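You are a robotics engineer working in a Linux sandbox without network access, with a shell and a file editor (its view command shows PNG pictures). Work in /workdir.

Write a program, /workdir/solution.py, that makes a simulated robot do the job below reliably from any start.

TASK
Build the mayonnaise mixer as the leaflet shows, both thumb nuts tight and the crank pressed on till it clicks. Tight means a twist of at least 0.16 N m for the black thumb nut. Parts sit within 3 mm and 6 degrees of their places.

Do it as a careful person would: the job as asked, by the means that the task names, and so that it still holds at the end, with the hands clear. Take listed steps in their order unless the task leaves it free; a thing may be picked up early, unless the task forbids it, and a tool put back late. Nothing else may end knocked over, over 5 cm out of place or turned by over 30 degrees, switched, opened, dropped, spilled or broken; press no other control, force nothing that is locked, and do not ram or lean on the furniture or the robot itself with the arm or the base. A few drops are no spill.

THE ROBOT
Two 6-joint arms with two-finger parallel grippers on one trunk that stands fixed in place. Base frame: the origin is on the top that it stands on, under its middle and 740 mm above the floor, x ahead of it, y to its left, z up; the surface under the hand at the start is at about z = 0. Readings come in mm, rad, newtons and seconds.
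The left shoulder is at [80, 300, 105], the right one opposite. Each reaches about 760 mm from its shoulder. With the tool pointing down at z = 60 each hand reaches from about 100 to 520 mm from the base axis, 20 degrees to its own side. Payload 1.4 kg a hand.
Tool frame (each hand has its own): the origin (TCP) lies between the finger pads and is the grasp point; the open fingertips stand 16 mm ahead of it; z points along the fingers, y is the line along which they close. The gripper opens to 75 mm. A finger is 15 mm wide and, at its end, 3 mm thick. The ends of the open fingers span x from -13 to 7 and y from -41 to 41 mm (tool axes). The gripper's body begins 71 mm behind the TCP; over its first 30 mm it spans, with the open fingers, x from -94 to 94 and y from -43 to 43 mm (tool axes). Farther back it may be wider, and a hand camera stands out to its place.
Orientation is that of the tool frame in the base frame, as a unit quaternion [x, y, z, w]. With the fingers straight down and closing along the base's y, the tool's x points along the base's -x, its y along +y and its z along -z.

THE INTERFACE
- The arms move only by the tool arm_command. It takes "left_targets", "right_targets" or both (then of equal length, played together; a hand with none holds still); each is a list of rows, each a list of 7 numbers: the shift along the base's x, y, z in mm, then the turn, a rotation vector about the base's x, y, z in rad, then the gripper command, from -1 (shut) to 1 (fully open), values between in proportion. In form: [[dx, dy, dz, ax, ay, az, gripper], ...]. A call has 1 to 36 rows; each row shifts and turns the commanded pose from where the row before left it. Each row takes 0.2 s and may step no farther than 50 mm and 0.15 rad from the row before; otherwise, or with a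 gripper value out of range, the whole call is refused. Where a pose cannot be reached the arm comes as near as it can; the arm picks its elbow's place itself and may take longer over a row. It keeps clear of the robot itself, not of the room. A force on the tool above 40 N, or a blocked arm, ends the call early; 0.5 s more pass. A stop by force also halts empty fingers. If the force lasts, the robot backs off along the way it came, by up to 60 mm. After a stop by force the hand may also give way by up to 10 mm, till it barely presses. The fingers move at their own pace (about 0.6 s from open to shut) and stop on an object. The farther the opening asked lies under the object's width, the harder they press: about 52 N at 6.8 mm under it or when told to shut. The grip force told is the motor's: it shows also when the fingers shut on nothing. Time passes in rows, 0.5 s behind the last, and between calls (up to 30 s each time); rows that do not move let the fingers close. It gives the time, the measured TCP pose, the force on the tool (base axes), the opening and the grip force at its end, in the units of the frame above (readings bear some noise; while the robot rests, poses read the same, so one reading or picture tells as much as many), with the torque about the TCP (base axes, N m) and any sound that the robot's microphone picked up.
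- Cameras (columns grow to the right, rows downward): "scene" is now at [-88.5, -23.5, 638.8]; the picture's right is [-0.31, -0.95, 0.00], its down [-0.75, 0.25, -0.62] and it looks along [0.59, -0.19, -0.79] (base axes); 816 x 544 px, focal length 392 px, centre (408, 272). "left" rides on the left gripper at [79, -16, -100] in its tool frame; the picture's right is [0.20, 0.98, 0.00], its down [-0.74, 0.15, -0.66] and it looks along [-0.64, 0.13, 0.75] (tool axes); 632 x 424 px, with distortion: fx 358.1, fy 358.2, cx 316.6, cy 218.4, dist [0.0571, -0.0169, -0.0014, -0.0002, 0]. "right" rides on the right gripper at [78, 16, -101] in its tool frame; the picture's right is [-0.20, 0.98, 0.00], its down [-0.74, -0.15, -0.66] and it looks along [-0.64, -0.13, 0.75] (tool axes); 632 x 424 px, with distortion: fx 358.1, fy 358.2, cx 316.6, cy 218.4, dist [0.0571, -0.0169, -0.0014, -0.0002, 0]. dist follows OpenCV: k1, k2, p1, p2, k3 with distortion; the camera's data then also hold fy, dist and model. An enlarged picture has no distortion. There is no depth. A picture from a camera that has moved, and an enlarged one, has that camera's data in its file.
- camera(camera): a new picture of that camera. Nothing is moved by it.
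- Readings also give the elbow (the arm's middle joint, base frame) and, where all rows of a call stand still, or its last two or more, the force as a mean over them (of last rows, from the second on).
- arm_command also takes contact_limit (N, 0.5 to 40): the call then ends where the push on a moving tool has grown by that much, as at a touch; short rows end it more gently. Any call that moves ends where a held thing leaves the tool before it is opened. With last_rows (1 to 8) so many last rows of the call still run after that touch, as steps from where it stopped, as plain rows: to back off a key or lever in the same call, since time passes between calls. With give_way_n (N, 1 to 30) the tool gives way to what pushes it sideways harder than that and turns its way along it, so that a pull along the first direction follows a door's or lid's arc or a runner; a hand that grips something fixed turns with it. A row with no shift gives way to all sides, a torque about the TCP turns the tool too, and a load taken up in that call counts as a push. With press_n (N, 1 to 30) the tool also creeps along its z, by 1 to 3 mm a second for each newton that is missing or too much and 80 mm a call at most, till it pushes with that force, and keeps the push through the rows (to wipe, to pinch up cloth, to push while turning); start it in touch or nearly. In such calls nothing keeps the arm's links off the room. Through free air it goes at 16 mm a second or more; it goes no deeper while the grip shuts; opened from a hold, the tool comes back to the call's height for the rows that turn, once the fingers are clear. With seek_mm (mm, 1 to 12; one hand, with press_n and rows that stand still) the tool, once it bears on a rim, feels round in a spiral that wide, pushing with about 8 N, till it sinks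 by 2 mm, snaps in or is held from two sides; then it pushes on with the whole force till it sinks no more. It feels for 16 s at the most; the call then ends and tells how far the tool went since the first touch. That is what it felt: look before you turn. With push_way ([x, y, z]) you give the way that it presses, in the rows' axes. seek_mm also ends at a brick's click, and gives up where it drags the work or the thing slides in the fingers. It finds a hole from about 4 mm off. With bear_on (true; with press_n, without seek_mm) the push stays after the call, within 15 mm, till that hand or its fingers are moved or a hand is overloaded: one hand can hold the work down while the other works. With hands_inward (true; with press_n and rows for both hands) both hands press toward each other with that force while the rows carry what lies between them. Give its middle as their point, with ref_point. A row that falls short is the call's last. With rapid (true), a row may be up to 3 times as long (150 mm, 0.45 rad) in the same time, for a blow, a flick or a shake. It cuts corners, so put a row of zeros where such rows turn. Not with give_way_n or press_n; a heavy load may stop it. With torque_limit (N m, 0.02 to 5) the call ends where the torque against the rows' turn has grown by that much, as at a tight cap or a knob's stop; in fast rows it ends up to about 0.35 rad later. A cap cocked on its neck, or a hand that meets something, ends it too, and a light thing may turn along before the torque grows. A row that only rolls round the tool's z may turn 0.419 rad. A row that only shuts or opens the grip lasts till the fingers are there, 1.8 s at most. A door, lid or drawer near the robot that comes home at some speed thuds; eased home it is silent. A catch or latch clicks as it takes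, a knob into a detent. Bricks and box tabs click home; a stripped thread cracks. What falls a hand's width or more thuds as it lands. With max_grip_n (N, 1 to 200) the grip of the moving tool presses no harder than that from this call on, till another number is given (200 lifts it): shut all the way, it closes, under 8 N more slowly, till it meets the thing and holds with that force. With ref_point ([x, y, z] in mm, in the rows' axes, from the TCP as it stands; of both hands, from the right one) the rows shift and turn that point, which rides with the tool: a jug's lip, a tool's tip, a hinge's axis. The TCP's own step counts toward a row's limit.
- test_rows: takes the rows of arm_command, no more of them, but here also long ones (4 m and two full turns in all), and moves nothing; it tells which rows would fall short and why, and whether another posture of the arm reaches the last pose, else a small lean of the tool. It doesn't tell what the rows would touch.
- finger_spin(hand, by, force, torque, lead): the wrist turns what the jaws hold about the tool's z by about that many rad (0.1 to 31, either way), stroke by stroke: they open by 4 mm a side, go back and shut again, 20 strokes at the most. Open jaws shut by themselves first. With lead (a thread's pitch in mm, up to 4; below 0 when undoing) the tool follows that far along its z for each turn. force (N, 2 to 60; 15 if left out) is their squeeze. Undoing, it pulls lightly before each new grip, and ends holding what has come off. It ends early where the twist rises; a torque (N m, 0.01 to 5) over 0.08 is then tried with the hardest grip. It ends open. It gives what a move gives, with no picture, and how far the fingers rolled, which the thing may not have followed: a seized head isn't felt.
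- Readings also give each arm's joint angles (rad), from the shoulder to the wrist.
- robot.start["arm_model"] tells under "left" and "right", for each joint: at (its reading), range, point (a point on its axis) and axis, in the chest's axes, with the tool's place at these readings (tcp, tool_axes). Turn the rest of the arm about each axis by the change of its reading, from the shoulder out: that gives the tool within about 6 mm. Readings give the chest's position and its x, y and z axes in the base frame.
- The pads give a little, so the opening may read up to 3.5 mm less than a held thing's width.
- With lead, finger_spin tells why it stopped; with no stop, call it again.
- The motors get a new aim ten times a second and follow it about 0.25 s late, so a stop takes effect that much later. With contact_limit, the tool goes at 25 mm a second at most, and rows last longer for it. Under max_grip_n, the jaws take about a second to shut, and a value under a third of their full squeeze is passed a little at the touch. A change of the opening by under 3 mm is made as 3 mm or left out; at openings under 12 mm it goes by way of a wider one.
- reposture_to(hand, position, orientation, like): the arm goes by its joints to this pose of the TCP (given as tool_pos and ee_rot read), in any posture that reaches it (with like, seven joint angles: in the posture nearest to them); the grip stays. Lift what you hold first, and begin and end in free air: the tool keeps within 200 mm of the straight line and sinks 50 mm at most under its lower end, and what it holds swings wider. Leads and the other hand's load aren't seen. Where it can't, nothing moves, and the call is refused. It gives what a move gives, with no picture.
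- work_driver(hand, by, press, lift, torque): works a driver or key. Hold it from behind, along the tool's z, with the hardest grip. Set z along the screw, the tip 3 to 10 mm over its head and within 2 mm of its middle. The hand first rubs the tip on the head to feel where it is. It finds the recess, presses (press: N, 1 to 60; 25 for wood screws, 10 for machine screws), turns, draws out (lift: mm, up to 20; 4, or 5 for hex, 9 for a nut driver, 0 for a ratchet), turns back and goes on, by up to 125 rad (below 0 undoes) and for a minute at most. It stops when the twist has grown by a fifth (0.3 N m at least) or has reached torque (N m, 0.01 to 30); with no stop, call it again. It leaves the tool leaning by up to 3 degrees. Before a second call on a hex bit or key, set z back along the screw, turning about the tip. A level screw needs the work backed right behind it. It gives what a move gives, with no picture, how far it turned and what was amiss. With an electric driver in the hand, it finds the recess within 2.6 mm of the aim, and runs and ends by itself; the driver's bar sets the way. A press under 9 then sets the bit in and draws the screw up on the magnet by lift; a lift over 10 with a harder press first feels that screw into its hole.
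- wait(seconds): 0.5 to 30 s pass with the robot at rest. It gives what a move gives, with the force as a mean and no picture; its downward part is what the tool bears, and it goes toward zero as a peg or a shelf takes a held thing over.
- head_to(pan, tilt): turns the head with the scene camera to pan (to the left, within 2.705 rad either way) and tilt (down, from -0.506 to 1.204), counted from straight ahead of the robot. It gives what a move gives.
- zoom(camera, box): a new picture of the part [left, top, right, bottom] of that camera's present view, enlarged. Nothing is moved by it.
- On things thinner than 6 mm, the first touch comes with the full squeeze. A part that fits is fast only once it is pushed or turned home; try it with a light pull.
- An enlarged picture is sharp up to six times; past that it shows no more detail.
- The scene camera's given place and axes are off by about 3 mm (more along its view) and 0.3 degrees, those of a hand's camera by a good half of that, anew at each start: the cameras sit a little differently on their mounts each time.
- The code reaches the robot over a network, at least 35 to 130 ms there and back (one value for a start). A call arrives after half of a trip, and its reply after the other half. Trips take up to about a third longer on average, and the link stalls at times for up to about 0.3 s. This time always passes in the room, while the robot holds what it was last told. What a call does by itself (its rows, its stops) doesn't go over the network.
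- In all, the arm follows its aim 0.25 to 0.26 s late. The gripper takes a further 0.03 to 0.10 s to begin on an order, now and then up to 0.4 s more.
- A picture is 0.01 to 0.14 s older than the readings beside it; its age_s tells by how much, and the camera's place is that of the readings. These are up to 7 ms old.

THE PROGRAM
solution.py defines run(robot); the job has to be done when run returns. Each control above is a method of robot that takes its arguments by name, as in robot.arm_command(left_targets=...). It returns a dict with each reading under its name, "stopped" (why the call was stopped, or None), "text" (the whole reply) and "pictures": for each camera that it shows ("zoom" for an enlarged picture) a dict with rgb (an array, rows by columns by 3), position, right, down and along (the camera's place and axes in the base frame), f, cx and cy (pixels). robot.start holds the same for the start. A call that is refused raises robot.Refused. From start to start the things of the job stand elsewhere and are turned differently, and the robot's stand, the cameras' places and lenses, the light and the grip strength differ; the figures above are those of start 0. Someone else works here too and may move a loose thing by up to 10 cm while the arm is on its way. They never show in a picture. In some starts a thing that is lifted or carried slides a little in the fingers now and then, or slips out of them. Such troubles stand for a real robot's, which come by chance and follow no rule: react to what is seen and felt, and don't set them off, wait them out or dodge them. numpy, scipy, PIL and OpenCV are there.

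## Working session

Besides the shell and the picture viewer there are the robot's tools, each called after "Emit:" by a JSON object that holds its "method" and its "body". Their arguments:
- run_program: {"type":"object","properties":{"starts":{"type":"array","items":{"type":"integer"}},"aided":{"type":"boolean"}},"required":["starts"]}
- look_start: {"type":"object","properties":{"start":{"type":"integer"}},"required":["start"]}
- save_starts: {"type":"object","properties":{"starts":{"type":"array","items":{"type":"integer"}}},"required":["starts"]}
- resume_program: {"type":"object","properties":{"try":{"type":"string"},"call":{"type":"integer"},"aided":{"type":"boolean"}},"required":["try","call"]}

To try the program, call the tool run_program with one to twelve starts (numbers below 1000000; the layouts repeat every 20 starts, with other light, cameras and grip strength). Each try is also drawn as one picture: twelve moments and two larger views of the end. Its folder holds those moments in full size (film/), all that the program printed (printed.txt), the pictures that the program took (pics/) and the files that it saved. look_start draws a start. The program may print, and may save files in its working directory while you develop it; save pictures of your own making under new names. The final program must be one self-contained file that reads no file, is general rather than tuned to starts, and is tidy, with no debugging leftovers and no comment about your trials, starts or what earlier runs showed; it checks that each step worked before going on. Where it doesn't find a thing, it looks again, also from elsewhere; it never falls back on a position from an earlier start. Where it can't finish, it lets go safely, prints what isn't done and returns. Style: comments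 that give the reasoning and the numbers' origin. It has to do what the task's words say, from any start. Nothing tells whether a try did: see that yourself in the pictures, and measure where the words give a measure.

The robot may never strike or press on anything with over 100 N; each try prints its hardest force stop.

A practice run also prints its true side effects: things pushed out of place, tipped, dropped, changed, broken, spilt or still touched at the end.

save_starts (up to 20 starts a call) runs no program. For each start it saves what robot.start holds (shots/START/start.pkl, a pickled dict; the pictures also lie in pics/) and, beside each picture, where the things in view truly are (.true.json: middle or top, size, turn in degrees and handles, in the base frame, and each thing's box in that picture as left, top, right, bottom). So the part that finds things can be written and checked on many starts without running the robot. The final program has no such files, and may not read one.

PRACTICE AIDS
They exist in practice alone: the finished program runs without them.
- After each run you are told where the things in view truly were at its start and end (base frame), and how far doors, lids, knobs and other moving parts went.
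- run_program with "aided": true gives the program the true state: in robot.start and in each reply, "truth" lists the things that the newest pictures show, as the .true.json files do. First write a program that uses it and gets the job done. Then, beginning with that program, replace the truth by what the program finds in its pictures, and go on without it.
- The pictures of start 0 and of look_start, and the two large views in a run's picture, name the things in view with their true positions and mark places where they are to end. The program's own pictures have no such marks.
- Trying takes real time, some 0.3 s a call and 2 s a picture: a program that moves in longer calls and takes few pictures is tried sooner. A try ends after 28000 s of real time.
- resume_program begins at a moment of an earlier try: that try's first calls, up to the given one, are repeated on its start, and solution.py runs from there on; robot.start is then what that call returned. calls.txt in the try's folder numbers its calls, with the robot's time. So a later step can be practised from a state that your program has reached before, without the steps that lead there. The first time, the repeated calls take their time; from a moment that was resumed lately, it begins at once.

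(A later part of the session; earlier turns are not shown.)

```bash
cd /workdir; export OMP_NUM_THREADS=1; (python /tmp/mock.py 'range(10)' 7 > /tmp/mk1.txt 2>&1 &) ; (python /tmp/mock.py 'range(10,20)' 7 > /tmp/mk2.txt 2>&1 &); sed -n 1,290p /tmp/sol_v4.py
```

```text
"""Builds the mayonnaise mixer as the leaflet shows it.

The joints' readings are millimetres and degrees off, and the parts fit to half a millimetre. So
every pose that matters is measured: models of the parts are laid over the edges in the pictures,
which places the parts, the hand and the cameras at once. The right hand builds. Over each seat its
own camera, the scene camera and the left hand's camera line the part up from three sides.

Each step is checked by what is seen and felt. After an upset the hand puts down what it holds,
the work place is surveyed anew, and the step is tried again.
"""
import functools
import itertools
import operator
import re

import cv2
import numpy as np
from scipy.linalg import eigvalsh
from scipy.sparse.csgraph import dijkstra
from scipy.spatial.distance import cdist
from scipy.spatial.transform import Rotation


# ------------------------------------------------------------------ poses
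# A pose is a 4 x 4 matrix; lengths are mm, angles rad.

X, Y, Z = np.eye(3)
deg = np.radians
norm = np.linalg.norm
by_score = operator.itemgetter(0)       # for lists of (score or cost, what it is for)


def pose(p=(0, 0, 0), R=None):
    T = np.eye(4)
    T[:3, 3] = p
    if R is not None:
        T[:3, :3] = R
    return T


def rot(v):
    return Rotation.from_rotvec(v).as_matrix()


def rotvec(R):
    return Rotation.from_matrix(R[..., :3, :3]).as_rotvec()


def up(height):
    return pose(Z * height)


def turn(v):
    return pose(R=rot(v))


def inv(T):
    return pose(-T[:3, :3].T @ T[:3, 3], T[:3, :3].T)


def true_up(T):
    """T with its axes made square again, so that rounding errors don't pile up."""
    U, _, Vt = np.linalg.svd(T[:3, :3])
    return pose(T[:3, 3], U @ Vt)


def apply(T, points):
    return np.asarray(points, float) @ T[:3, :3].T + T[:3, 3]


def unit(v):
    return v / (norm(v, axis=-1, keepdims=True) + 1e-12)


def angle(a, b):
    return np.arccos(np.clip(unit(a) @ unit(b), -1, 1))


def swing(a, b):
    """The shortest turn that takes direction a to b, as a rotation vector."""
    axis = np.cross(a, b)
    if norm(axis) < 1e-9:
        axis = np.cross(a, X if abs(a[0]) < 0.9 else Y)
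    return unit(axis) * angle(a, b)


def moved(T, step):
    """T shifted by step[:3] and turned about its own origin by step[3:] (outer axes)."""
    return pose(T[:3, 3] + step[:3], rot(step[3:]) @ T[:3, :3])


def step_to(A, B):
    """The step for which moved(A, step) is B."""
    return np.r_[B[:3, 3] - A[:3, 3], rotvec(B[:3, :3] @ A[:3, :3].T)]


# ------------------------------------------------------------------ shapes

class Shape:
    """A thing's form in its own frame, built of turned pieces, blocks and balls.

    The one description gives the edges to look for in pictures, tells what hides what,
    and gives distances for keeping clear."""

    def __init__(self, pitch=1.5, slack=0.1, bar=False):
        self.pitch = pitch                      # mm between the points on an edge
        self.slack = slack                      # mm by which the real thing may differ
        self.bar = bar                          # it is long along x
        self.lines = np.zeros((0, 6))           # point and direction of sharp edges
        self.under = np.zeros((0, 6))           # more of them, which only count when it is seen from below
        self.cones = np.zeros((0, 8))           # x, y, z0, z1, r0, r1, has an outline, bore
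        self.rounds = []                        # wires and rounded edges: the ends of the axis, radius, is a wire
        self.blocks = []                        # each: its planes (normal, offset)
        self.balls = np.zeros((0, 4))           # centre and radius
        self.skin = np.zeros((0, 3))            # points on the surface, its corners among them

    def line(self, a, b):
        a, b = np.array(a, float), np.array(b, float)
        n = int(norm(b - a) / self.pitch + 0.613) or 1
        points = a + np.outer((np.arange(n) + 0.5) / n, b - a)
        self.lines = np.r_[self.lines, np.c_[points, np.tile(unit(b - a), (n, 1))]]
        return self

    def path(self, *points):
            self.line(a, b)
        return self

    def circle(self, r, z, at=(0, 0)):
        a = np.linspace(0, 2 * np.pi, int(2 * np.pi * r / self.pitch + 8.613), endpoint=False)
        c, s = np.cos(a), np.sin(a)
        self.lines = np.r_[self.lines, np.c_[at[0] + r * c, at[1] + r * s, z + 0 * a, -s, c, 0 * a]]
        return self

    def turned(self, profile, at=(0, 0), rims=None, outline=True, bore=0):
        """A solid of revolution through (radius, height) pairs from the bottom up.
        rims: which of these pairs show as sharp circles (all, if left out).
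        With a bore it is a thin or clear wall, which hides nothing."""
        around = np.arange(16) * np.pi / 8
        for (r0, z0), (r1, z1) in zip(profile, profile[1:]):
            if z1 > z0:
                self.cones = np.r_[self.cones, [[*at, z0, z1, r0, r1, outline, bore]]]
                for r, z in np.linspace((r0, z0), (r1, z1), int((z1 - z0) / 25) + 2):
                    a = around[::1 if r > 15 else 2 if r > 5 else 4]
                    self.skin = np.r_[self.skin, np.c_[at[0] + r * np.cos(a), at[1] + r * np.sin(a), z + 0 * a]]
        for i, (r, z) in enumerate(profile):
            if rims is None or i in rims:
                self.circle(r, z, at)
        return self

    def box(self, xs, ys, zs, edges=True):
        corners = np.array(list(itertools.product(xs, ys, zs)), float)
        for i, j in itertools.combinations(range(8), 2):
            if i ^ j in (1, 2, 4):
                self.skin = np.r_[self.skin, np.linspace(*corners[[i, j]], int(norm(corners[i] - corners[j]) / 15) + 2)]
                if edges:
                    self.line(corners[i], corners[j])
        self.blocks.append(np.c_[np.r_[-np.eye(3), np.eye(3)], np.r_[corners[0], -corners[7]]])
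        return self

    def slab(self, x, y, height, r):
        """A plate of half-widths x and y, whose upper edges are rounded by r."""
        corners = np.array([(i * (x - r), j * (y - r), height - r) for i, j in ((1, 1), (1, -1), (-1, -1), (-1, 1))])
        self.rounds += [(a, b, r, False) for a, b in zip(corners, np.roll(corners, -1, 0))]
        return self.box((1 - x, x - 1), (1 - y, y - 1), (0, height - r), False).box(
            (r - x, x - r), (r - y, y - r), (0, height), False)

    def wire(self, r, *points):
        self.rounds += [(a, b, r, True) for a, b in zip(np.array(points), np.array(points[1:]))]
        return self

    def beads(self, balls):
        self.balls = np.r_[self.balls, balls]
        self.skin = np.r_[self.skin, *[balls[:, :3] + balls[:, 3:] * way for way in (-1, 1)]]
        return self

    def edges(self, eye):
        """Sharp edges, and the outlines that the turned pieces have when seen from eye."""
        out = [self.lines] + [self.under] * bool(eye[2] < 0)
        for x, y, z0, z1, r0, r1, outline, _ in self.cones:
            k = (r1 - r0) / (z1 - z0)
            cos = (r0 + k * (eye[2] - z0)) / (np.hypot(eye[0] - x, eye[1] - y) + 1e-9)
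            n = int((z1 - z0) / self.pitch + 0.213)
            if outline and n and abs(cos) < 1:
                h = (np.arange(n) + 0.5) / n * (z1 - z0)
                for a in np.arctan2(eye[1] - y, eye[0] - x) + np.arccos(cos) * np.array([1, -1]):
                    along = np.array([k * np.cos(a), k * np.sin(a), 1])
                    foot = [x + r0 * np.cos(a), y + r0 * np.sin(a), z0]
                    out.append(np.c_[foot + np.outer(h, along), np.tile(unit(along), (n, 1))])
        for a, b, r, wire in self.rounds:
            way, n = unit(b - a), int(norm(b - a) / self.pitch)
            across = unit(np.cross(way, eye - a))
            for side in (across, -across):
                # On its near side a plate's rounded edge has no outline; it shades off into its shadow.
                if wire or (side @ np.cross(Z, way) > 0 and side[2] > -0.2):
                    out.append(np.c_[np.linspace(a, b, n) + r * side, np.tile(way, (n, 1))])
        return np.concatenate(out)

    def middle(self):
        return (self.skin.min(0) + self.skin.max(0)) / 2

    def radius(self):
        return norm(self.skin - self.middle, axis=1).max()

    def hides(self, points, eye, grow=-0.25):
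        """Which points are hidden from eye. Shrunk a little, a solid leaves its own edges in view."""
        hidden = np.zeros(len(points), bool)
        middle, radius = self.middle, self.radius
        rays = eye - points
        t = np.clip(((middle - points) * rays).sum(1) / (rays * rays).sum(1), 0, 1)
        near = norm(points + t[:, None] * rays - middle, axis=1) < radius + grow + 1
        p, d = points[near], rays[near]
        hit = np.zeros(len(p), bool)
        x, y, z0, z1, r0, r1 = self.cones[self.cones[:, 7] == 0, :6].T
        if len(x) and len(p):
            px, py, pz = p[:, :1] - x, p[:, 1:2] - y, p[:, 2:]
            dx, dy, dz = d[:, :1], d[:, 1:2], d[:, 2:] + 1e-9
            ta, tb = (z0 - grow / 2 - pz) / dz, (z1 + grow / 2 - pz) / dz
            t0, t1 = np.maximum(np.minimum(ta, tb), 0), np.minimum(np.maximum(ta, tb), 1)
            k = (r1 - r0) / (z1 - z0)
            r, dr = r0 + grow + k * (pz - z0), k * dz
            a, b, c = dx * dx + dy * dy - dr * dr, px * dx + py * dy - r * dr, px * px + py * py - r * r
            inside = [(a * t + 2 * b) * t + c < 0 for t in (t0, t1, np.clip(-b / (a + 1e-12), t0, t1))]
            hit |= ((t1 > t0) & np.any(inside, 0)).any(1)
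        for planes in self.blocks if len(p) else []:
            gap, rate = p @ planes[:, :3].T + planes[:, 3] - grow, d @ planes[:, :3].T + 1e-12
            t = -gap / rate
            hit |= np.where(rate < 0, t, 0).max(1).clip(0) < np.where(rate > 0, t, 1).min(1).clip(None, 1)
        # A camera isn't hidden by its own housing.
        balls = self.balls[norm(self.balls[:, :3] - eye, axis=1) > self.balls[:, 3] + 20]
        if len(balls) and len(p):
            to, way = balls[:, :3] - eye, -unit(d)
            t = (way @ to.T).clip(0, norm(d, axis=1)[:, None])
            hit |= ((to * to).sum(1) - 2 * t * (way @ to.T) + t * t < (balls[:, 3] + grow) ** 2).any(1)
        hidden[near] = hit
        return hidden

    def distance(self, points):
        """How far each point is from the solid; below naught inside it."""
        best = np.full(len(points), 1e9)
        x, y, z0, z1, r0, r1, _, bore = self.cones.T
        if len(x):
            z, r = points[:, 2:], np.hypot(points[:, :1] - x, points[:, 1:2] - y)
            k = (r1 - r0) / (z1 - z0)
            side = (r - r0 - k * (np.clip(z, z0, z1) - z0)) / np.hypot(1, k)
            side = np.where(bore > 0, np.maximum(side, bore - r), side)
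            end = np.maximum(z0 - z, z - z1)
            best = np.where((side > 0) & (end > 0), np.hypot(side, end), np.maximum(side, end)).min(1)
        for planes in self.blocks:
            gaps = points @ planes[:, :3].T + planes[:, 3]
            best = np.minimum(best, norm(gaps.clip(0), axis=1) + gaps.max(1).clip(None, 0))
        if len(self.balls):
            best = np.minimum(best, (cdist(points, self.balls[:, :3]) - self.balls[:, 3]).min(1))
        return best


class Body:
    """A frame, with or without a shape, that stands in the room or rides on a parent."""

    def __init__(self, name, shape=None, T=None, parent=None, grow=-0.25):
        self.name, self.shape, self.parent, self.grow = name, shape, parent, grow
        self.local = np.eye(4) if T is None else T

    @property
    def T(self):
        return self.local if self.parent is None else self.parent.T @ self.local

    @T.setter
    def T(self, T):
        self.local = true_up(T if self.parent is None else inv(self.parent.T) @ T)

    def attach(self, parent):
        T = self.T
        self.parent = parent
        self.T = T

    def rides_on(self, other):
        return self is other or (self.parent is not None and self.parent.rides_on(other))


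# ------------------------------------------------------------------ pictures

WAYS = 8            # edge directions told apart in a search


def camera_pose(data):
    return true_up(pose(data["position"], np.c_[data["right"], data["down"], data["along"]]))
```

```bash
cd /workdir; sed -n 290,640p /tmp/sol_v4.py
```

```text
class Picture:
    """A picture without distortion; camera is the Body whose pose it was taken from."""

    def __init__(self, data, camera):
        self.rgb, self.camera = data["rgb"], camera
        # Pixel centres lie at whole numbers here, half a pixel from the camera's count.
        self.f, self.centre = data["f"], np.array([data["cx"], data["cy"]]) - 0.5
        self.size = np.array(self.rgb.shape[1::-1])
        if "dist" in data:
            # A 5 % longer lens keeps the straightened picture free of empty borders.
            lens, straight = (np.array([[fx, 0, self.centre[0]], [0, fy, self.centre[1]], [0, 0, 1]])
                              for fx, fy in ((self.f, data["fy"]), (1.05 * self.f,) * 2))
            grid = cv2.initUndistortRectifyMap(lens, np.array(data["dist"], float), None, straight,
                                               self.rgb.shape[1::-1], cv2.CV_32FC1)
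            self.rgb = cv2.remap(self.rgb, *grid, cv2.INTER_CUBIC, borderMode=cv2.BORDER_REPLICATE)
            self.f *= 1.05
        # On a log scale an edge counts the same in the light and in the shade.
        self.log = cv2.GaussianBlur(np.log(self.rgb.astype(np.float32) + 25), (0, 0), 0.8)
        self.maps = {}

    def project(self, points):
        p = apply(inv(self.camera.T), points)
        return self.centre + self.f * p[..., :2] / np.maximum(p[..., 2:], 1)

    def ray(self, pixel):
        return self.camera.T[:3, :3] @ np.r_[(np.asarray(pixel) - self.centre) / self.f, 1]

    def shows(self, points, border=3):
        uv = self.project(points)
        return ((uv > border) & (uv < self.size - 1 - border)).all(-1) & \
               (apply(inv(self.camera.T), points)[..., 2] > 20)

    def pixel(self, point):
        """The width of a pixel at that point, in mm."""
        return apply(inv(self.camera.T), point)[..., 2] / self.f

    def normals(self, points, directions):
        along = unit(self.project(points + 0.05 * directions) - self.project(points))
        return np.c_[-along[:, 1], along[:, 0]]

    def sample(self, image, uv):
        flat = uv.reshape(len(uv), -1, 2).astype(np.float32)
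        out = cv2.remap(image, flat, None, cv2.INTER_LINEAR, borderMode=cv2.BORDER_REPLICATE)
        return out.reshape(uv.shape[:-1] + image.shape[2:])

    def crossings(self, uv, normals, reach, keep=5):
        """The strongest edges that cross each normal within reach: offsets (px) and strengths (0..1)."""
        offsets = np.arange(-reach - 2, reach + 3)
        along = np.c_[normals[:, 1], -normals[:, 0]]
        grid = uv[:, None, None] + offsets[:, None, None] * normals[:, None, None] \
            + np.array([-1.5, 0, 1.5])[:, None] * along[:, None, None]
        strip = self.sample(self.log, grid)
        across = norm((strip[:, 2:] - strip[:, :-2]).mean(2), axis=-1) / 2
        askew = norm(strip[:, 1:-1, 2] - strip[:, 1:-1, 0], axis=-1) / 3
        before, here, after = across[:, :-2], across[:, 1:-1], across[:, 2:]
        peak = (here > before) & (here >= after)
        shift = 0.5 * (before - after) / np.minimum(before - 2 * here + after, -1e-9)
        # Grain gives slopes of about 0.01 a pixel; an edge that runs askew is another edge.
        strength = peak * here ** 2 / (here ** 2 + 0.03 ** 2 + (2.5 * askew[:, 1:-1]) ** 2)
        best = np.argsort(-strength, axis=1)[:, :keep]
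        return (np.take_along_axis(offsets[2:-2] + shift.clip(-1, 1), best, 1),
                np.take_along_axis(strength, best, 1))

    def edge_maps(self, shrink):
        """For each direction, how much an edge runs that way nearby. Clutter, which has edges of
        all directions, comes out as naught."""
        if shrink not in self.maps:
            small = cv2.resize(self.log, None, fx=1 / shrink, fy=1 / shrink, interpolation=cv2.INTER_AREA)
            gx, gy = (cv2.Scharr(small, -1, i, 1 - i) / 32 for i in (1, 0))
            xx, yy, xy = (gx * gx).sum(2), (gy * gy).sum(2), (gx * gy).sum(2)
            way = np.arctan2(2 * xy, xx - yy) / 2
            strength = (xx + yy) / (xx + yy + 0.04 ** 2)
            maps = np.array([cv2.GaussianBlur(cv2.dilate(strength * np.cos(way - k * np.pi / WAYS) ** 10,
                                                         np.ones((2, 2))), (0, 0), 0.7) for k in range(WAYS)])
            self.maps[shrink] = maps - maps.mean(0)
        return self.maps[shrink]


def hidden(points, eye, blockers):
    out = np.zeros(len(points), bool)
    for other in blockers:
        back = inv(other.T)
        out[~out] = other.shape.hides(apply(back, points[~out]), apply(back, eye), other.grow)
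    return out


def visible_edges(body, picture, blockers, spacing=3.0, border=3):
    """The points of the body's edges that this picture can show, some spacing pixels apart
    (in the body's frame), and their directions."""
    T, eye = body.T, picture.camera.T[:3, 3]
    edges = body.shape.edges(apply(inv(T), eye))
    points, directions = apply(T, edges[:, :3]), edges[:, 3:] @ T[:3, :3].T
    seen_length = norm(np.cross(directions, unit(points - eye)), axis=1)
    share = np.minimum(body.shape.pitch * seen_length / np.maximum(picture.pixel(points), 1e-3) / spacing, 1)
    keep = picture.shows(points, border) & (np.diff(np.floor(np.cumsum(share)), prepend=0) > 0)
    keep[keep] = ~hidden(points[keep], eye, [body] + [b for b in blockers if b is not body])
    return edges[keep]


class Match:
    """The edges found round one body's edges in one picture."""

    def __init__(self, body, picture, blockers, reach):
        self.body, self.picture = body, picture
        self.edges = visible_edges(body, picture, blockers)
        if len(self.edges):
            points = apply(body.T, self.edges[:, :3])
            self.uv = picture.project(points)
            self.normals = picture.normals(points, self.edges[:, 3:] @ body.T[:3, :3].T)
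            self.offsets, self.strengths = picture.crossings(self.uv, self.normals, reach)

    def misses(self, blur):
        """The points, how far (px) the likely edge lies from each, and how sure that is."""
        points = apply(self.body.T, self.edges[:, :3])
        miss = self.offsets - ((self.picture.project(points) - self.uv) * self.normals).sum(1)[:, None]
        weight = self.strengths * np.exp(-0.5 * (miss / blur) ** 2)
        total = weight.sum(1)
        return points, (weight * miss).sum(1) / (total + 1e-9), total / (total + 0.15)

    def found(self):
        """How many of the points were found. A bar's flanks count little, as they would match wherever
        along them it is taken to be."""
        flank = self.body.shape.bar & (abs(self.edges[:, 3]) > 0.9)
        return np.average(self.misses(0.8)[2], weights=np.where(flank, 0.05, 1)) * len(self.edges)

    def gradient(self, points):
        """How far the points cross their normals in the picture for each mm of shift in the room."""
        C = self.picture.camera.T
        p = apply(inv(C), points)
        g = np.c_[self.normals, -(self.normals * p[:, :2]).sum(1) / p[:, 2]] * (self.picture.f / p[:, 2:])
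        return g @ C[:3, :3].T


def loose(shift, tilt, z=None, yaw=None):
    """A covariance for a pose: mm and degrees; z and yaw, about the room's upright, may differ."""
    return np.diag(np.r_[shift, shift, shift if z is None else z,
                         deg([tilt, tilt, tilt if yaw is None else yaw])] ** 2 + 1e-10)


def fit(pictures, bodies, free, blockers, reach=8, expected=None):
    """Move the free frames till the bodies' edges lie on those in the pictures.

    free maps each frame to the covariance of its pose about the expected one (by default, where
    it is now). reach is how many pixels off the edges may be at first; each round halves it.
    Returns for each view of a body: the body, how many of its edge points were found, and of how many."""
    frames = list(free)
    expected = {f: (expected or {}).get(f, f.local) for f in frames}
    prior = [np.linalg.inv(free[f]) for f in frames]
    blur = reach / 2
    while True:
        matches = [Match(b, p, blockers, int(2.5 * blur + 1.5)) for p in pictures for b in bodies]
        matches = [m for m in matches if len(m.edges)]
        for width in (blur, blur * 0.85, blur * 0.7, blur * 0.6):
            H, g = np.zeros((6 * len(frames),) * 2), np.zeros(6 * len(frames))
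            for i, f in enumerate(frames):
                at = slice(6 * i, 6 * i + 6)
                H[at, at] = prior[i]
                g[at] = prior[i] @ step_to(f.T, expected[f] if f.parent is None else f.parent.T @ expected[f])
            for m in matches:
                points, miss, sure = m.misses(width)
                slope = m.gradient(points)
                J = np.hstack([np.c_[slope, np.cross(points - f.T[:3, 3], slope)]
                               * (m.body.rides_on(f) - m.picture.camera.rides_on(f)) for f in frames])
                # Neighbouring points err alike, so each counts as if it were 1.5 px unsure, or more;
                # and however many there are, they can't place a thing better than its form is known.
                slack = m.body.shape.slack / m.picture.pixel(points)
                weighted = J.T * (sure / (max(1.5, 1.5 * width) ** 2 + slack ** 2 * len(points) / 2))
                H += weighted @ J
                g += weighted @ miss
            step = np.linalg.solve(H, g)
            changes = [inv(f.T) @ moved(f.T, step[6 * i:6 * i + 6]) for i, f in enumerate(frames)]
            for f, change in zip(frames, changes):
                f.local = true_up(f.local @ change)
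        if blur < 1.3:
            break
        blur = max(blur / 2, 1.2)
    return [(m.body, m.found(), len(m.edges)) for m in matches]


def slide(maps, uv, layers, reach):
    """The mean of maps[layer] at the points uv, for every shift of up to reach pixels.
    The layers count about alike, however many points each has."""
    total = np.zeros((len(maps),) + (2 * reach + 1,) * 2, np.float32)
    height, width = maps.shape[1:]
    for (u, v), k in zip(np.round(uv).astype(int) - reach, layers):
        u0, v0, u1, v1 = max(u, 0), max(v, 0), min(u + 2 * reach + 1, width), min(v + 2 * reach + 1, height)
        if u1 > u0 and v1 > v0:
            total[k, v0 - v:v1 - v, u0 - u:u1 - u] += maps[k, v0:v1, u0:u1]
    counts = np.bincount(layers, minlength=len(maps))
    weights = 1 / (counts + 0.5 * counts.mean())
    return np.tensordot(weights, total, 1) / (weights @ counts)


def way_of(normals):
    return np.round(np.arctan2(normals[:, 1], normals[:, 0]) * WAYS / np.pi).astype(int) % WAYS


def aim_camera(picture, frame, bodies, blockers, doubt, tries=4):
    """Poses of the frame that carries the camera, drawn from the covariance doubt, at which the
    bodies' edges lie best on the picture's; the best first."""
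    start, camera, rng = frame.T, inv(frame.T) @ picture.camera.T, np.random.default_rng(0)
    edges = [(b.T, visible_edges(b, picture, blockers, 6)) for b in bodies]
    points = np.concatenate([apply(T, e[:, :3]) for T, e in edges])
    directions = np.concatenate([e[:, 3:] @ T[:3, :3].T for T, e in edges])
    if len(points) < 20:
        return []
    every, shrink = len(points) // 250 + 1, 3
    points, layers = points[::every], way_of(picture.normals(points, directions))[::every]
    maps = np.pad(picture.edge_maps(shrink), ((0, 0), (20, 20), (20, 20)))
    counts = np.bincount(layers)
    weights = 1 / (counts + 0.5 * counts.mean())[layers]

    def aimed(T, reach):
        """Each drawn pose is also turned about the camera, which only slides the picture."""
        C = T @ camera
        p = apply(inv(C), points)
        uv = (picture.centre + picture.f * p[:, :2] / np.maximum(p[:, 2:], 1) + 0.5) // shrink + 20
        u, v = uv.clip(10, np.array(maps.shape[:0:-1]) - 11).astype(int).T[:, :, None, None]
        shifts = np.arange(-reach, reach + 1)
        score = np.tensordot(weights, maps[layers[:, None, None], v + shifts[:, None], u + shifts], 1)
        v, u = shifts[list(np.unravel_index(score.argmax(), score.shape))] * shrink / picture.f
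        return score.max(), C @ turn([v, -u, 0]) @ inv(camera)

    found, centres = [], [start]
    for spread, count, reach in ((1.2, 500, 8), (0.4, 40, 3), (0.15, 30, 2)):
        found += [aimed(moved(T, step), reach) for T in centres
                  for step in spread * rng.multivariate_normal(np.zeros(6), doubt, count)]
        centres = []
        for _, T in sorted(found, key=by_score, reverse=True):
            if len(centres) < 8 and all(norm(step_to(T, other) * [1, 1, 1, 200, 200, 200]) > 8 for other in centres):
                centres.append(T)
    return centres[:tries]


# ------------------------------------------------------------------ an arm's geometry
# Lengths from robot.start["arm_model"], turned back to the posture with all links square.

SHOULDERS = {"left": np.array([60.0, 300.0, 105.0]), "right": np.array([60.0, -300.0, 105.0])}
SHOULDER_OUT, UPPER_ARM, FOREARM, FOREARM_UP, WRIST = 20.0, 264.0, 245.0, 60.0, 74.0
TCP_IN_WRIST = np.array([44.0, 0.0, 166.3])     # tool axes: the fingers stand off the roll axis
# The elbow's end is set short of the stretched arm, whose joints would swing far for a small shift.
LOWEST = np.array([-2.583, -1.536, 0.5, -1.536, 0.035, -2.059])
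HIGHEST = np.array([3.019, 2.059, 3.054, 1.536, 3.107, 2.059])
TOOL_IN_ROLL = np.c_[-Z, Y, X]


def about(axis, angles):
    """The turn about that axis, for one angle or an array of them."""
    K, a = np.cross(np.eye(3), axis), np.asarray(angles)[..., None, None]
    return np.eye(3) + np.sin(a) * K + (1 - np.cos(a)) * (K @ K)


def links(q, base):
    """Frames of the upper arm, the forearm, the wrist and the tool, for one or many postures."""
    q = np.asarray(q, float)
    q1, q2, q3, q4, q5, q6 = np.moveaxis(q, -1, 0)
    waist = about(Z, q1)
    upper, fore, wrist = (waist @ about(Y, a) for a in (q2, q2 + q3 - np.pi / 2, q2 + q3 + q4 - np.pi / 2))
    tool = wrist @ about(Z, np.pi / 2 - q5) @ about(X, q6) @ TOOL_IN_ROLL
    shoulder = base + waist @ (SHOULDER_OUT * X)
    elbow = shoulder + upper @ (UPPER_ARM * Z)
    centre = elbow + fore @ [FOREARM, 0, FOREARM_UP] + wrist @ (WRIST * X)
    T = np.zeros((4,) + q.shape[:-1] + (4, 4))
    T[..., :3, :3] = upper, fore, wrist, tool
    T[..., :3, 3] = shoulder, elbow, centre, centre + tool @ TCP_IN_WRIST
    T[..., 3, 3] = 1
    return T


def inverse(T, base):
    """The posture (elbow up) for one or many tool poses; NaN where the arm is too short."""
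    R = T[..., :3, :3]
    centre = T[..., :3, 3] - R @ TCP_IN_WRIST - base
    q1 = np.arctan2(centre[..., 1], centre[..., 0])
    M = about(Z, -q1) @ R @ TOOL_IN_ROLL.T
    pitch = np.arctan2(-M[..., 2, 0], M[..., 0, 0])
    q5 = np.pi / 2 - np.arcsin(M[..., 1, 0].clip(-1, 1))
    q6 = np.arctan2(-M[..., 1, 2], M[..., 1, 1])
    out = np.hypot(centre[..., 0], centre[..., 1]) - SHOULDER_OUT - WRIST * np.cos(pitch)
    up = centre[..., 2] + WRIST * np.sin(pitch)
    fore, span = np.hypot(FOREARM, FOREARM_UP), np.hypot(out, up)
    cos = (span ** 2 - UPPER_ARM ** 2 - fore ** 2) / (2 * UPPER_ARM * fore)
    bend = np.arccos(np.where(abs(cos) < 1, cos, np.nan))
    q2 = np.arctan2(out, up) - np.arctan2(fore * np.sin(bend), UPPER_ARM + fore * np.cos(bend))
    q3 = bend + np.arctan2(FOREARM_UP, FOREARM)
    return np.stack([q1, q2, q3, pitch - q2 - q3 + np.pi / 2, q5, q6], -1)


def jacobian(q):
    """The tool's step (mm, rad) for each joint's rad."""
    T, *others = links(q + 1e-5 * np.eye(7, 6, -1), np.zeros(3))[3]
    return np.array([step_to(T, other) for other in others]).T / 1e-5


def room_in_joints(q):
    """How far the tightest joint is from its end; below naught where there is no such posture."""
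    return np.nan_to_num(np.minimum(q - LOWEST, HIGHEST - q).min(-1), nan=-1)


# ------------------------------------------------------------------ an arm's bulk
# Measured in the scene camera's pictures of the arm; tool axes unless told otherwise.

TIP = 16.0                                      # the fingertips stand this far ahead of the TCP
# Along a finger, from its tip back: z, the x of its slanted edge, and its thickness.
FINGER = np.array([(TIP, -6, 2.8), (-12, -30, 7), (-38, -53, 18), (-56, -95, 26), (-80, -95, 26)])
FINGER_EDGE = 6.3                               # the x of its straight edge, which faces the camera


def finger_balls():
    """Balls that fill the finger on the +y side, with its pad at y = 0."""
    balls = []
    for z in (14.6, 11.5, 8, 4, -1, -7, -14, -23, -34, -48, -66):
        back, thick = (np.interp(-z, -FINGER[:, 0], FINGER[:, k]) for k in (1, 2))
        r = thick / 2
        balls += [(x, r, z, r) for x in np.linspace(back + r, FINGER_EDGE - r, 4 if z > 10 else 5)]
    return np.array(balls)


def finger_outline(side):
    """The outline of a finger as its hand's camera sees it."""
    points = [(6.6, 25.8, -56.4), (6.8, 7.1, -11.5), (6.1, 2.8, 15.8), (6.1, 0, 15.8), (-5.9, 0, 15.8),
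              (-30, 0.75, -12.3), (-53, 2.4, -38.3)]
    shape = Shape(slack=0.05).path(*np.array(points) * [1, side, 1])
    shape.skin = np.array(points)
    return shape


FINGER_BALLS = finger_balls()
# All but the fingers are given 4 mm more than they measure, since nothing aims them.
BALLS_ON_LINKS = (
    np.array([(0, 0, z, 48) for z in (90, 150, 210, 264)], float),
    np.array([(30, 0, 55, 55)] + [(x, 0, 60, 42) for x in (85, 135, 185)], float),
    np.array([(-74, 0, 0, 48), (-35, 0, 25, 42), (0, 0, 38, 42), (0, 0, 0, 38)], float),
    np.array([(x, y, -80, 21) for x in (-82, -56, -30, -5) for y in (-28, 0, 28)]
             + [(-44, 0, -108, 36), (-44, 0, -138, 36), (-84, 0, -108, 24)], float))


def hand_balls(opening, camera):
    """The gripper's balls at that opening, with the camera on its stalk."""
    finger = FINGER_BALLS + [0, opening / 2, 0, 0]
    housing = camera[:3, 3] - 19 * camera[:3, 2]
    stalk = np.c_[np.linspace((0, 0, -120), housing, 7)[:-1], np.full(6, 11)]
    return np.r_[finger, finger * [1, -1, 1, 1], BALLS_ON_LINKS[3], stalk, [[*housing, 25]]]


# ------------------------------------------------------------------ the kit
# Sizes were measured by laying these shapes over enlarged pictures of the parts. Each frame has
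# z up from the part's underside as built in, and x along the stand toward the crank's end.
```

```bash
cd /workdir; cat dev/p5_arm.py
```

```text
from p4_parts import *  #DEV
from devlog import trace, record, checkpoint  #DEV


# ------------------------------------------------------------------ driving an arm

# A moving joint trails its aim by about this much (rad); it is added to the aim beforehand.
FRICTION = np.array([0.007, 0.020, 0.019, 0.022, 0.017, 0.013])
# The shoulder rubs the more the more it bears: its lag grows by this much of the upper arm's lean.
LOADED = np.array([0, 0.015, 0, 0, 0, 0])
MOST_LAG = 0.07                                 # more than this isn't friction or sag, but something in the way
# N mm for each rad that a joint is held off its aim.
STIFFNESS = np.array([80, 80, 80, 10, 10, 10]) * 1000.0
FINEST = 0.002                                  # rad; a joint can't be set more finely
FULL_OPENING, SHUT = 75.0, 3.0                  # mm; nearly shut, the fingers hide the least
PLAY = loose(1.5, 0.5)                          # what the gears' play and the links' bending leave unsure


class Upset(Exception):
    """A step didn't go as planned; the message says how."""


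class Arm:
    """One arm. Postures are those that it truly has: the readings plus an offset, which its
    camera measures whenever it sees known things."""

    def __init__(self, robot, side):
        self.robot, self.side, self.base = robot, side, SHOULDERS[side]
        self.offset = np.zeros(6)
        self.lags = np.array([-FRICTION, FRICTION])     # aim less reading, going down and going up
        # The lasting part of the readings' error, as six joint offsets and a shift of the base; how unsure it is.
        self.error, self.unsure = np.zeros(9), np.diag(np.r_[deg([1, 1, 1, 4, 4, 4]), 20, 20, 20] ** 2)
        self.tool = Body(side + " hand")
        self.bulk = Body(side + " arm", parent=self.tool, grow=1.0)
        self.held, self.grip, self.asked, self.clicked = None, 0, FULL_OPENING, False
        read = pose(robot.start[side + "_tool_pos"], Rotation.from_quat(robot.start[side + "_ee_rot"]).as_matrix())
        self.camera = Body(side + " camera", T=inv(read) @ camera_pose(robot.start["pictures"][side]), parent=self.tool)
        self.nominal = self.camera.local  #DEV
        self.take(robot.start)
        self.aim = self.read.copy()
        self.weigh_in(self.tool.T, loose(6, 90))        # the fingertips are some millimetres off, their axes far more

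    def forward(self, q):
        return links(q, self.base)[3]

    def inverse(self, T):
        return inverse(T, self.base)

    @property
    def q(self):
        return self.read + self.offset

    def room(self, q):
        return room_in_joints(q - self.offset)

    def posture(self, T):
        """The posture for that tool pose. Where a joint would be at its end, the TCP still gets
        there, and the hand is turned by up to 7 degrees instead."""
        q = self.inverse(T)
        low, high = LOWEST + 0.03 + self.offset, HIGHEST - 0.03 + self.offset
        stuck, weights = np.zeros(6, bool), np.array([1, 1, 1, 10, 10, 10])
        for _ in range(4):
            stuck |= (q < low) | (q > high)
            if stuck.any() and np.isfinite(q).all():
                q = q.clip(low, high)
                miss = weights * step_to(self.forward(q), T)
                q[~stuck] += np.linalg.lstsq(weights[:, None] * jacobian(q)[:, ~stuck], miss, rcond=None)[0]
        if not np.isfinite(q).all() or norm(step_to(self.forward(q), T) * weights) > 1.3:
            raise Upset(f"the {self.side} arm can't get there")
        return q

    def take(self, reply):
        self.reply = reply
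        self.read = np.delete(reply[self.side + "_joint angles"], 2)    # the third of the seven isn't a joint
        if self.side == "left":                 # it is the right arm's mirror image
            self.read = self.read * [-1, 1, 1, 1, -1, -1] + [0, 0, 0, 0, np.pi, 0]
        self.opening, self.twist = reply[self.side + "_opening"], reply[self.side + "_torque"][2]
        self.clicked |= bool(re.search("heard.*(snap|click)", reply["text"]))
        self.place_tool()

    def place_tool(self):
        self.tool.T = self.forward(self.q)
        balls = self.balls(self.q[None], self.opening)
        self.bulk.shape = Shape().beads(np.c_[apply(inv(self.tool.T), balls[0][0]), balls[1]])

    def balls(self, qs, opening):
        """The centres of the arm's balls for each posture, and their radii; the hand's come first."""
        frames = links(qs, self.base)
        sets = [(frames[3], hand_balls(opening, self.camera.local)), *zip(frames, BALLS_ON_LINKS[:3])]
        return (np.concatenate([b[:, :3] @ T[:, :3, :3].swapaxes(1, 2) + T[:, None, :3, 3] for T, b in sets], 1),
                np.concatenate([b[:, 3] for _, b in sets]))

    def slopes(self):
        return np.c_[jacobian(self.q), np.eye(6, 3)]

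    def expected(self):
        """Where the tool is by the readings and their lasting error."""
        return self.forward(self.read + self.error[:6])

    def doubt(self):
        """How unsure that is."""
        return self.slopes() @ self.unsure @ self.slopes().T + PLAY

    def weigh_in(self, T, doubt):
        """A Kalman filter's step: the tool was seen at T."""
        H = self.slopes()
        gain = self.unsure @ H.T @ np.linalg.inv(H @ self.unsure @ H.T + doubt)
        self.error = self.error + gain @ step_to(self.expected(), T)
        self.unsure = self.unsure - gain @ H @ self.unsure
        self.base = SHOULDERS[self.side] + self.error[6:]

    def learn_offset(self):
        """Take the tool's pose, as a picture has just shown it, for true."""
        self.weigh_in(self.tool.T, PLAY)
        self.offset = self.inverse(self.tool.T) - self.read
        self.place_tool()

    def send(self, aims, opening=None, **options):
        """Aim the joints at these angles, one set a row."""
        self.asked = self.asked if opening is None else min(opening, FULL_OPENING)
        # Rows that ask for more than a joint has would shift the robot's count of its aim.
        aims = [self.aim, *np.clip(aims, LOWEST + 0.01, HIGHEST - 0.01)]
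        rows = []
        for a, b in zip(aims, aims[1:]):
            for n in itertools.count(1):
                poses = self.forward(np.linspace(a, b, n + 1))
                steps = np.array([step_to(A, B) for A, B in zip(poses, poses[1:])])
                if (norm(steps.reshape(-1, 2, 3), axis=2) < [49, 0.148]).all():     # a row may be 50 mm and 0.15 rad
                    break
            rows += [[*step, 2 * self.asked / FULL_OPENING - 1] for step in steps]
        for i in range(0, len(rows), 36):
            self.take(self.robot.arm_command(**{self.side + "_targets": np.array(rows[i:i + 36]).tolist()}, **options))
            trace(self, rows[i:i + 36], aims[-1], options)  #DEV
            if self.reply["stopped"]:
                self.aim = self.read.copy()
                if "torque_limit" in options:   # such a stop is asked for
                    return
                raise Upset(f"the {self.side} arm was stopped: {self.reply['stopped']}")
            if "out of reach" in self.reply["text"]:
                self.aim_here()
                raise Upset(f"the {self.side} arm fell short")
        self.aim = aims[-1]

    def aim_here(self):
        """Rows are steps from the robot's own aim. Where that has strayed from ours, the one order
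        that names a pose outright brings the two together again."""
        here, reply = self.read, self.reply
        self.take(self.robot.reposture_to(hand=self.side, position=reply[self.side + "_tool_pos"],
                                          orientation=reply[self.side + "_ee_rot"],
                                          like=reply[self.side + "_joint angles"]))
        print('      aim_here', (self.read - here).round(3), self.reply['stopped'])  #DEV
        self.aim = self.read.copy() if self.reply["stopped"] else here

    def open_to(self, opening, **options):
        self.send([self.aim], opening, **options)

    def follow(self, path, learn=0.5, force=None, rest=2, **options):
        """Go through these postures, one a row, pushing with force (N) if given, and rest for some rows.
        Friction and sag change with posture and load, so the share learn of each joint's miss at the
        end is allowed for from now on; it has to be naught when the hand touches anything."""
        at, aim, aims, way = self.read, self.aim, [], np.zeros(6)
        push = 0 if force is None else jacobian(self.q)[:3].T @ force / STIFFNESS
        for want in np.asarray(path) - self.offset:
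            moves = abs(want - at) > FINEST     # else the joint keeps its aim
            way = np.where(moves, np.sign(want - at), way)
            lag = np.where(way > 0, self.lags[1], self.lags[0]) + way * LOADED * want[1]
            aim = np.where(moves, want + lag, aim)
            at = np.where(moves, want, at)
            aims.append(aim + push)
        self.send(aims + aims[-1:] * rest, **options)
        way[self.aim != aims[-1]] = 0           # a joint at its end tells nothing
        self.lags += learn * np.array([way < 0, way > 0]) * (at - self.read).clip(-0.03, 0.03)
        self.lags = self.lags.clip(-MOST_LAG, MOST_LAG)

    def line(self, goal, pace=6.0):
        """The postures on the straight way to that tool pose, pace mm (or 0.6 times as many degrees) apart."""
        step = step_to(self.tool.T, goal)
        n = int(max(norm(step[:3]), 100 * norm(step[3:])) / pace) + 1
        return [self.posture(moved(self.tool.T, step * (i + 1) / n)) for i in range(n)]

    def lift(self, height):
        """Raise the hand straight up. A new load makes it sag, so it is aimed higher by what is missing."""
        goal = aim = up(height) @ self.tool.T
        for _ in range(3):
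            self.follow(self.line(aim, 4), learn=0)
            missing = goal[2, 3] - self.tool.T[2, 3]
            if missing < 2.5:
                return
            aim = up(min(missing, 12)) @ aim
        if missing > 6:
            self.relax()
            raise Upset("what the hand holds doesn't come free")

    def relax(self, **options):
        """Aim where the arm is, so that it no longer pushes on anything."""
        self.send([self.read + self.lags.mean(0)], **options)

    def push(self, force):
        """Bear down with that force (N). Each joint is aimed past its place by just what it has to bear,
        so that the hand doesn't tilt, as it would if only its aim were lowered."""
        aim = self.read + self.lags.mean(0) - force * jacobian(self.q)[2] / STIFFNESS
        self.send([*np.linspace(self.aim, aim, 5)[1:], aim, aim])

    def seek(self):
        """Feel round for the hole under the load, and sink into it. It ends aiming where it is."""
        still = [0, 0, 0, 0, 0, 0, 2 * self.asked / FULL_OPENING - 1]
        self.take(self.robot.arm_command(**{self.side + "_targets": [still] * 2},
                                         press_n=8, seek_mm=4, push_way=[0, 0, -1]))
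        print('      seek', self.reply["stopped"], [l for l in self.reply['text'].splitlines() if 'went since' in l or 'sound' in l])  #DEV
        self.aim_here()

    def wrist_step(self, point, shift, yaw=None):
        """The turn of the wrist's joints that shifts this point sideways and, if asked, turns it about
        the upright. They have far less stick-slip than the three big joints."""
        J = jacobian(self.q)[:, 3:]
        moves = J[:3] + np.cross(J[3:].T, point - self.tool.T[:3, 3]).T
        A = np.r_[moves[:2], [J[5] * (0 if yaw is None else 100)], 15 * np.eye(3)]
        return np.r_[0, 0, 0, np.linalg.lstsq(A, np.r_[shift[:2], 100 * (yaw or 0), 0, 0, 0], rcond=None)[0]]
```

```bash
cd /workdir; for i in $(seq 55); do pgrep -f mock.py >/dev/null || break; sleep 10; done; cat /tmp/mk1.txt /tmp/mk2.txt | cut -c1-230
```

```text
0 [-0.4  4.1 -4.1] OK sim 1123 calls 568 pics 272 cpu 52 right beater x2; crank x3; [crank 36s] {('strap', 'build_in', 'put_in'): [-4.0, 19.6]}
1 [ 5.   4.2 -2. ] OK sim 1030 calls 505 pics 263 cpu 29 crank x2 {}
2 [ 3.6  0.5 -4.4] OK sim 1083 calls 547 pics 278 cpu 72 crank x3; [crank 61s] {}
3 [-0.9  0.3  4. ] OK sim 1067 calls 546 pics 269 cpu 20 crank x2 {}
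4 [ 3.2 -0.7 -0.8] OK sim 1042 calls 522 pics 263 cpu 24 crank x2 {('strap', 'build_in', 'put_in'): [-0.6, 24.4]}
5 [-3.5  1.3  4.1] OK sim 1107 calls 568 pics 278 cpu 35 crank x3; [crank 23s] {}
6 [-1.2  4.5  3.9] OK sim 1071 calls 551 pics 266 cpu 30 crank x2 {('strap', 'build_in', 'put_in'): [-2.2, 24.0]}
7 [-4.6 -1.8  0.1] OK sim 1101 calls 563 pics 254 cpu 64 crank x3; [crank 51s] {}
8 [-3.9 -2.5 -3. ] OK sim 1074 calls 545 pics 260 cpu 17 crank x2 {}
9 [-3.9  4.  -0.9] OK sim 1154 calls 613 pics 274 cpu 79 crank x3; [crank 55s] {('jar', 'build_in', 'put_in'): [-1.0, 14.0]}
10 [-2.1  4.6 -4.8] OK sim 1055 calls 541 pics 251 cpu 28 crank x2 {}
11 [ 2.9 -3.1 -3.6] OK sim 1094 calls 552 pics 272 cpu 49 crank x3; [crank 38s] {('strap', 'build_in', 'put_in'): [-1.0, 23.5]}
12 [ 1.6  1.2 -3.1] OK sim 1070 calls 533 pics 272 cpu 24 crank x2 {('strap', 'build_in', 'put_in'): [-2.5, 24.7]}
13 [-4.7  0.4 -0.3] OK sim 1069 calls 553 pics 275 cpu 34 crank x2 {('strap', 'build_in', 'put_in'): [-4.3, 21.3]}
14 [ 3.1 -2.3 -3.8] OK sim 1040 calls 522 pics 257 cpu 18 crank x2 {('strap', 'build_in', 'put_in'): [-2.5, 24.7]}
15 [-2.9 -4.7 -0.4] OK sim 1082 calls 551 pics 275 cpu 21 crank x2 {('jar', 'build_in', 'put_in'): [-1.1, 16.0]}
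16 [1.3 3.5 3.4] OK sim 1088 calls 543 pics 275 cpu 67 crank x3; [crank 56s] {('strap', 'build_in', 'put_in'): [-3.6, 20.9]}
17 [2.2 0.8 2.8] OK sim 1066 calls 536 pics 269 cpu 68 crank x3; [crank 56s] {}
18 [ 3.8 -0.1 -1.4] OK sim 1061 calls 527 pics 263 cpu 70 crank x3; [crank 58s] {('strap', 'build_in', 'put_in'): [-2.0, 23.9]}
19 [-1.   4.1 -3.8] OK sim 1069 calls 546 pics 272 cpu 19 crank x2 {('strap', 'build_in', 'put_in'): [-4.4, 20.6]}
```

```bash
cd /workdir; python dev/build.py /workdir/solution.py | head -3; cp solution.py /tmp/sol_v4.py; cp -r dev /tmp/dev_backup_5; python -c "import ast;ast.parse(open('solution.py').read())"; grep -n "DEV\|DEBUG\|open(" solution.py
```

```text
unused: []
undefined: set()
2526 lines; over 120: []
```

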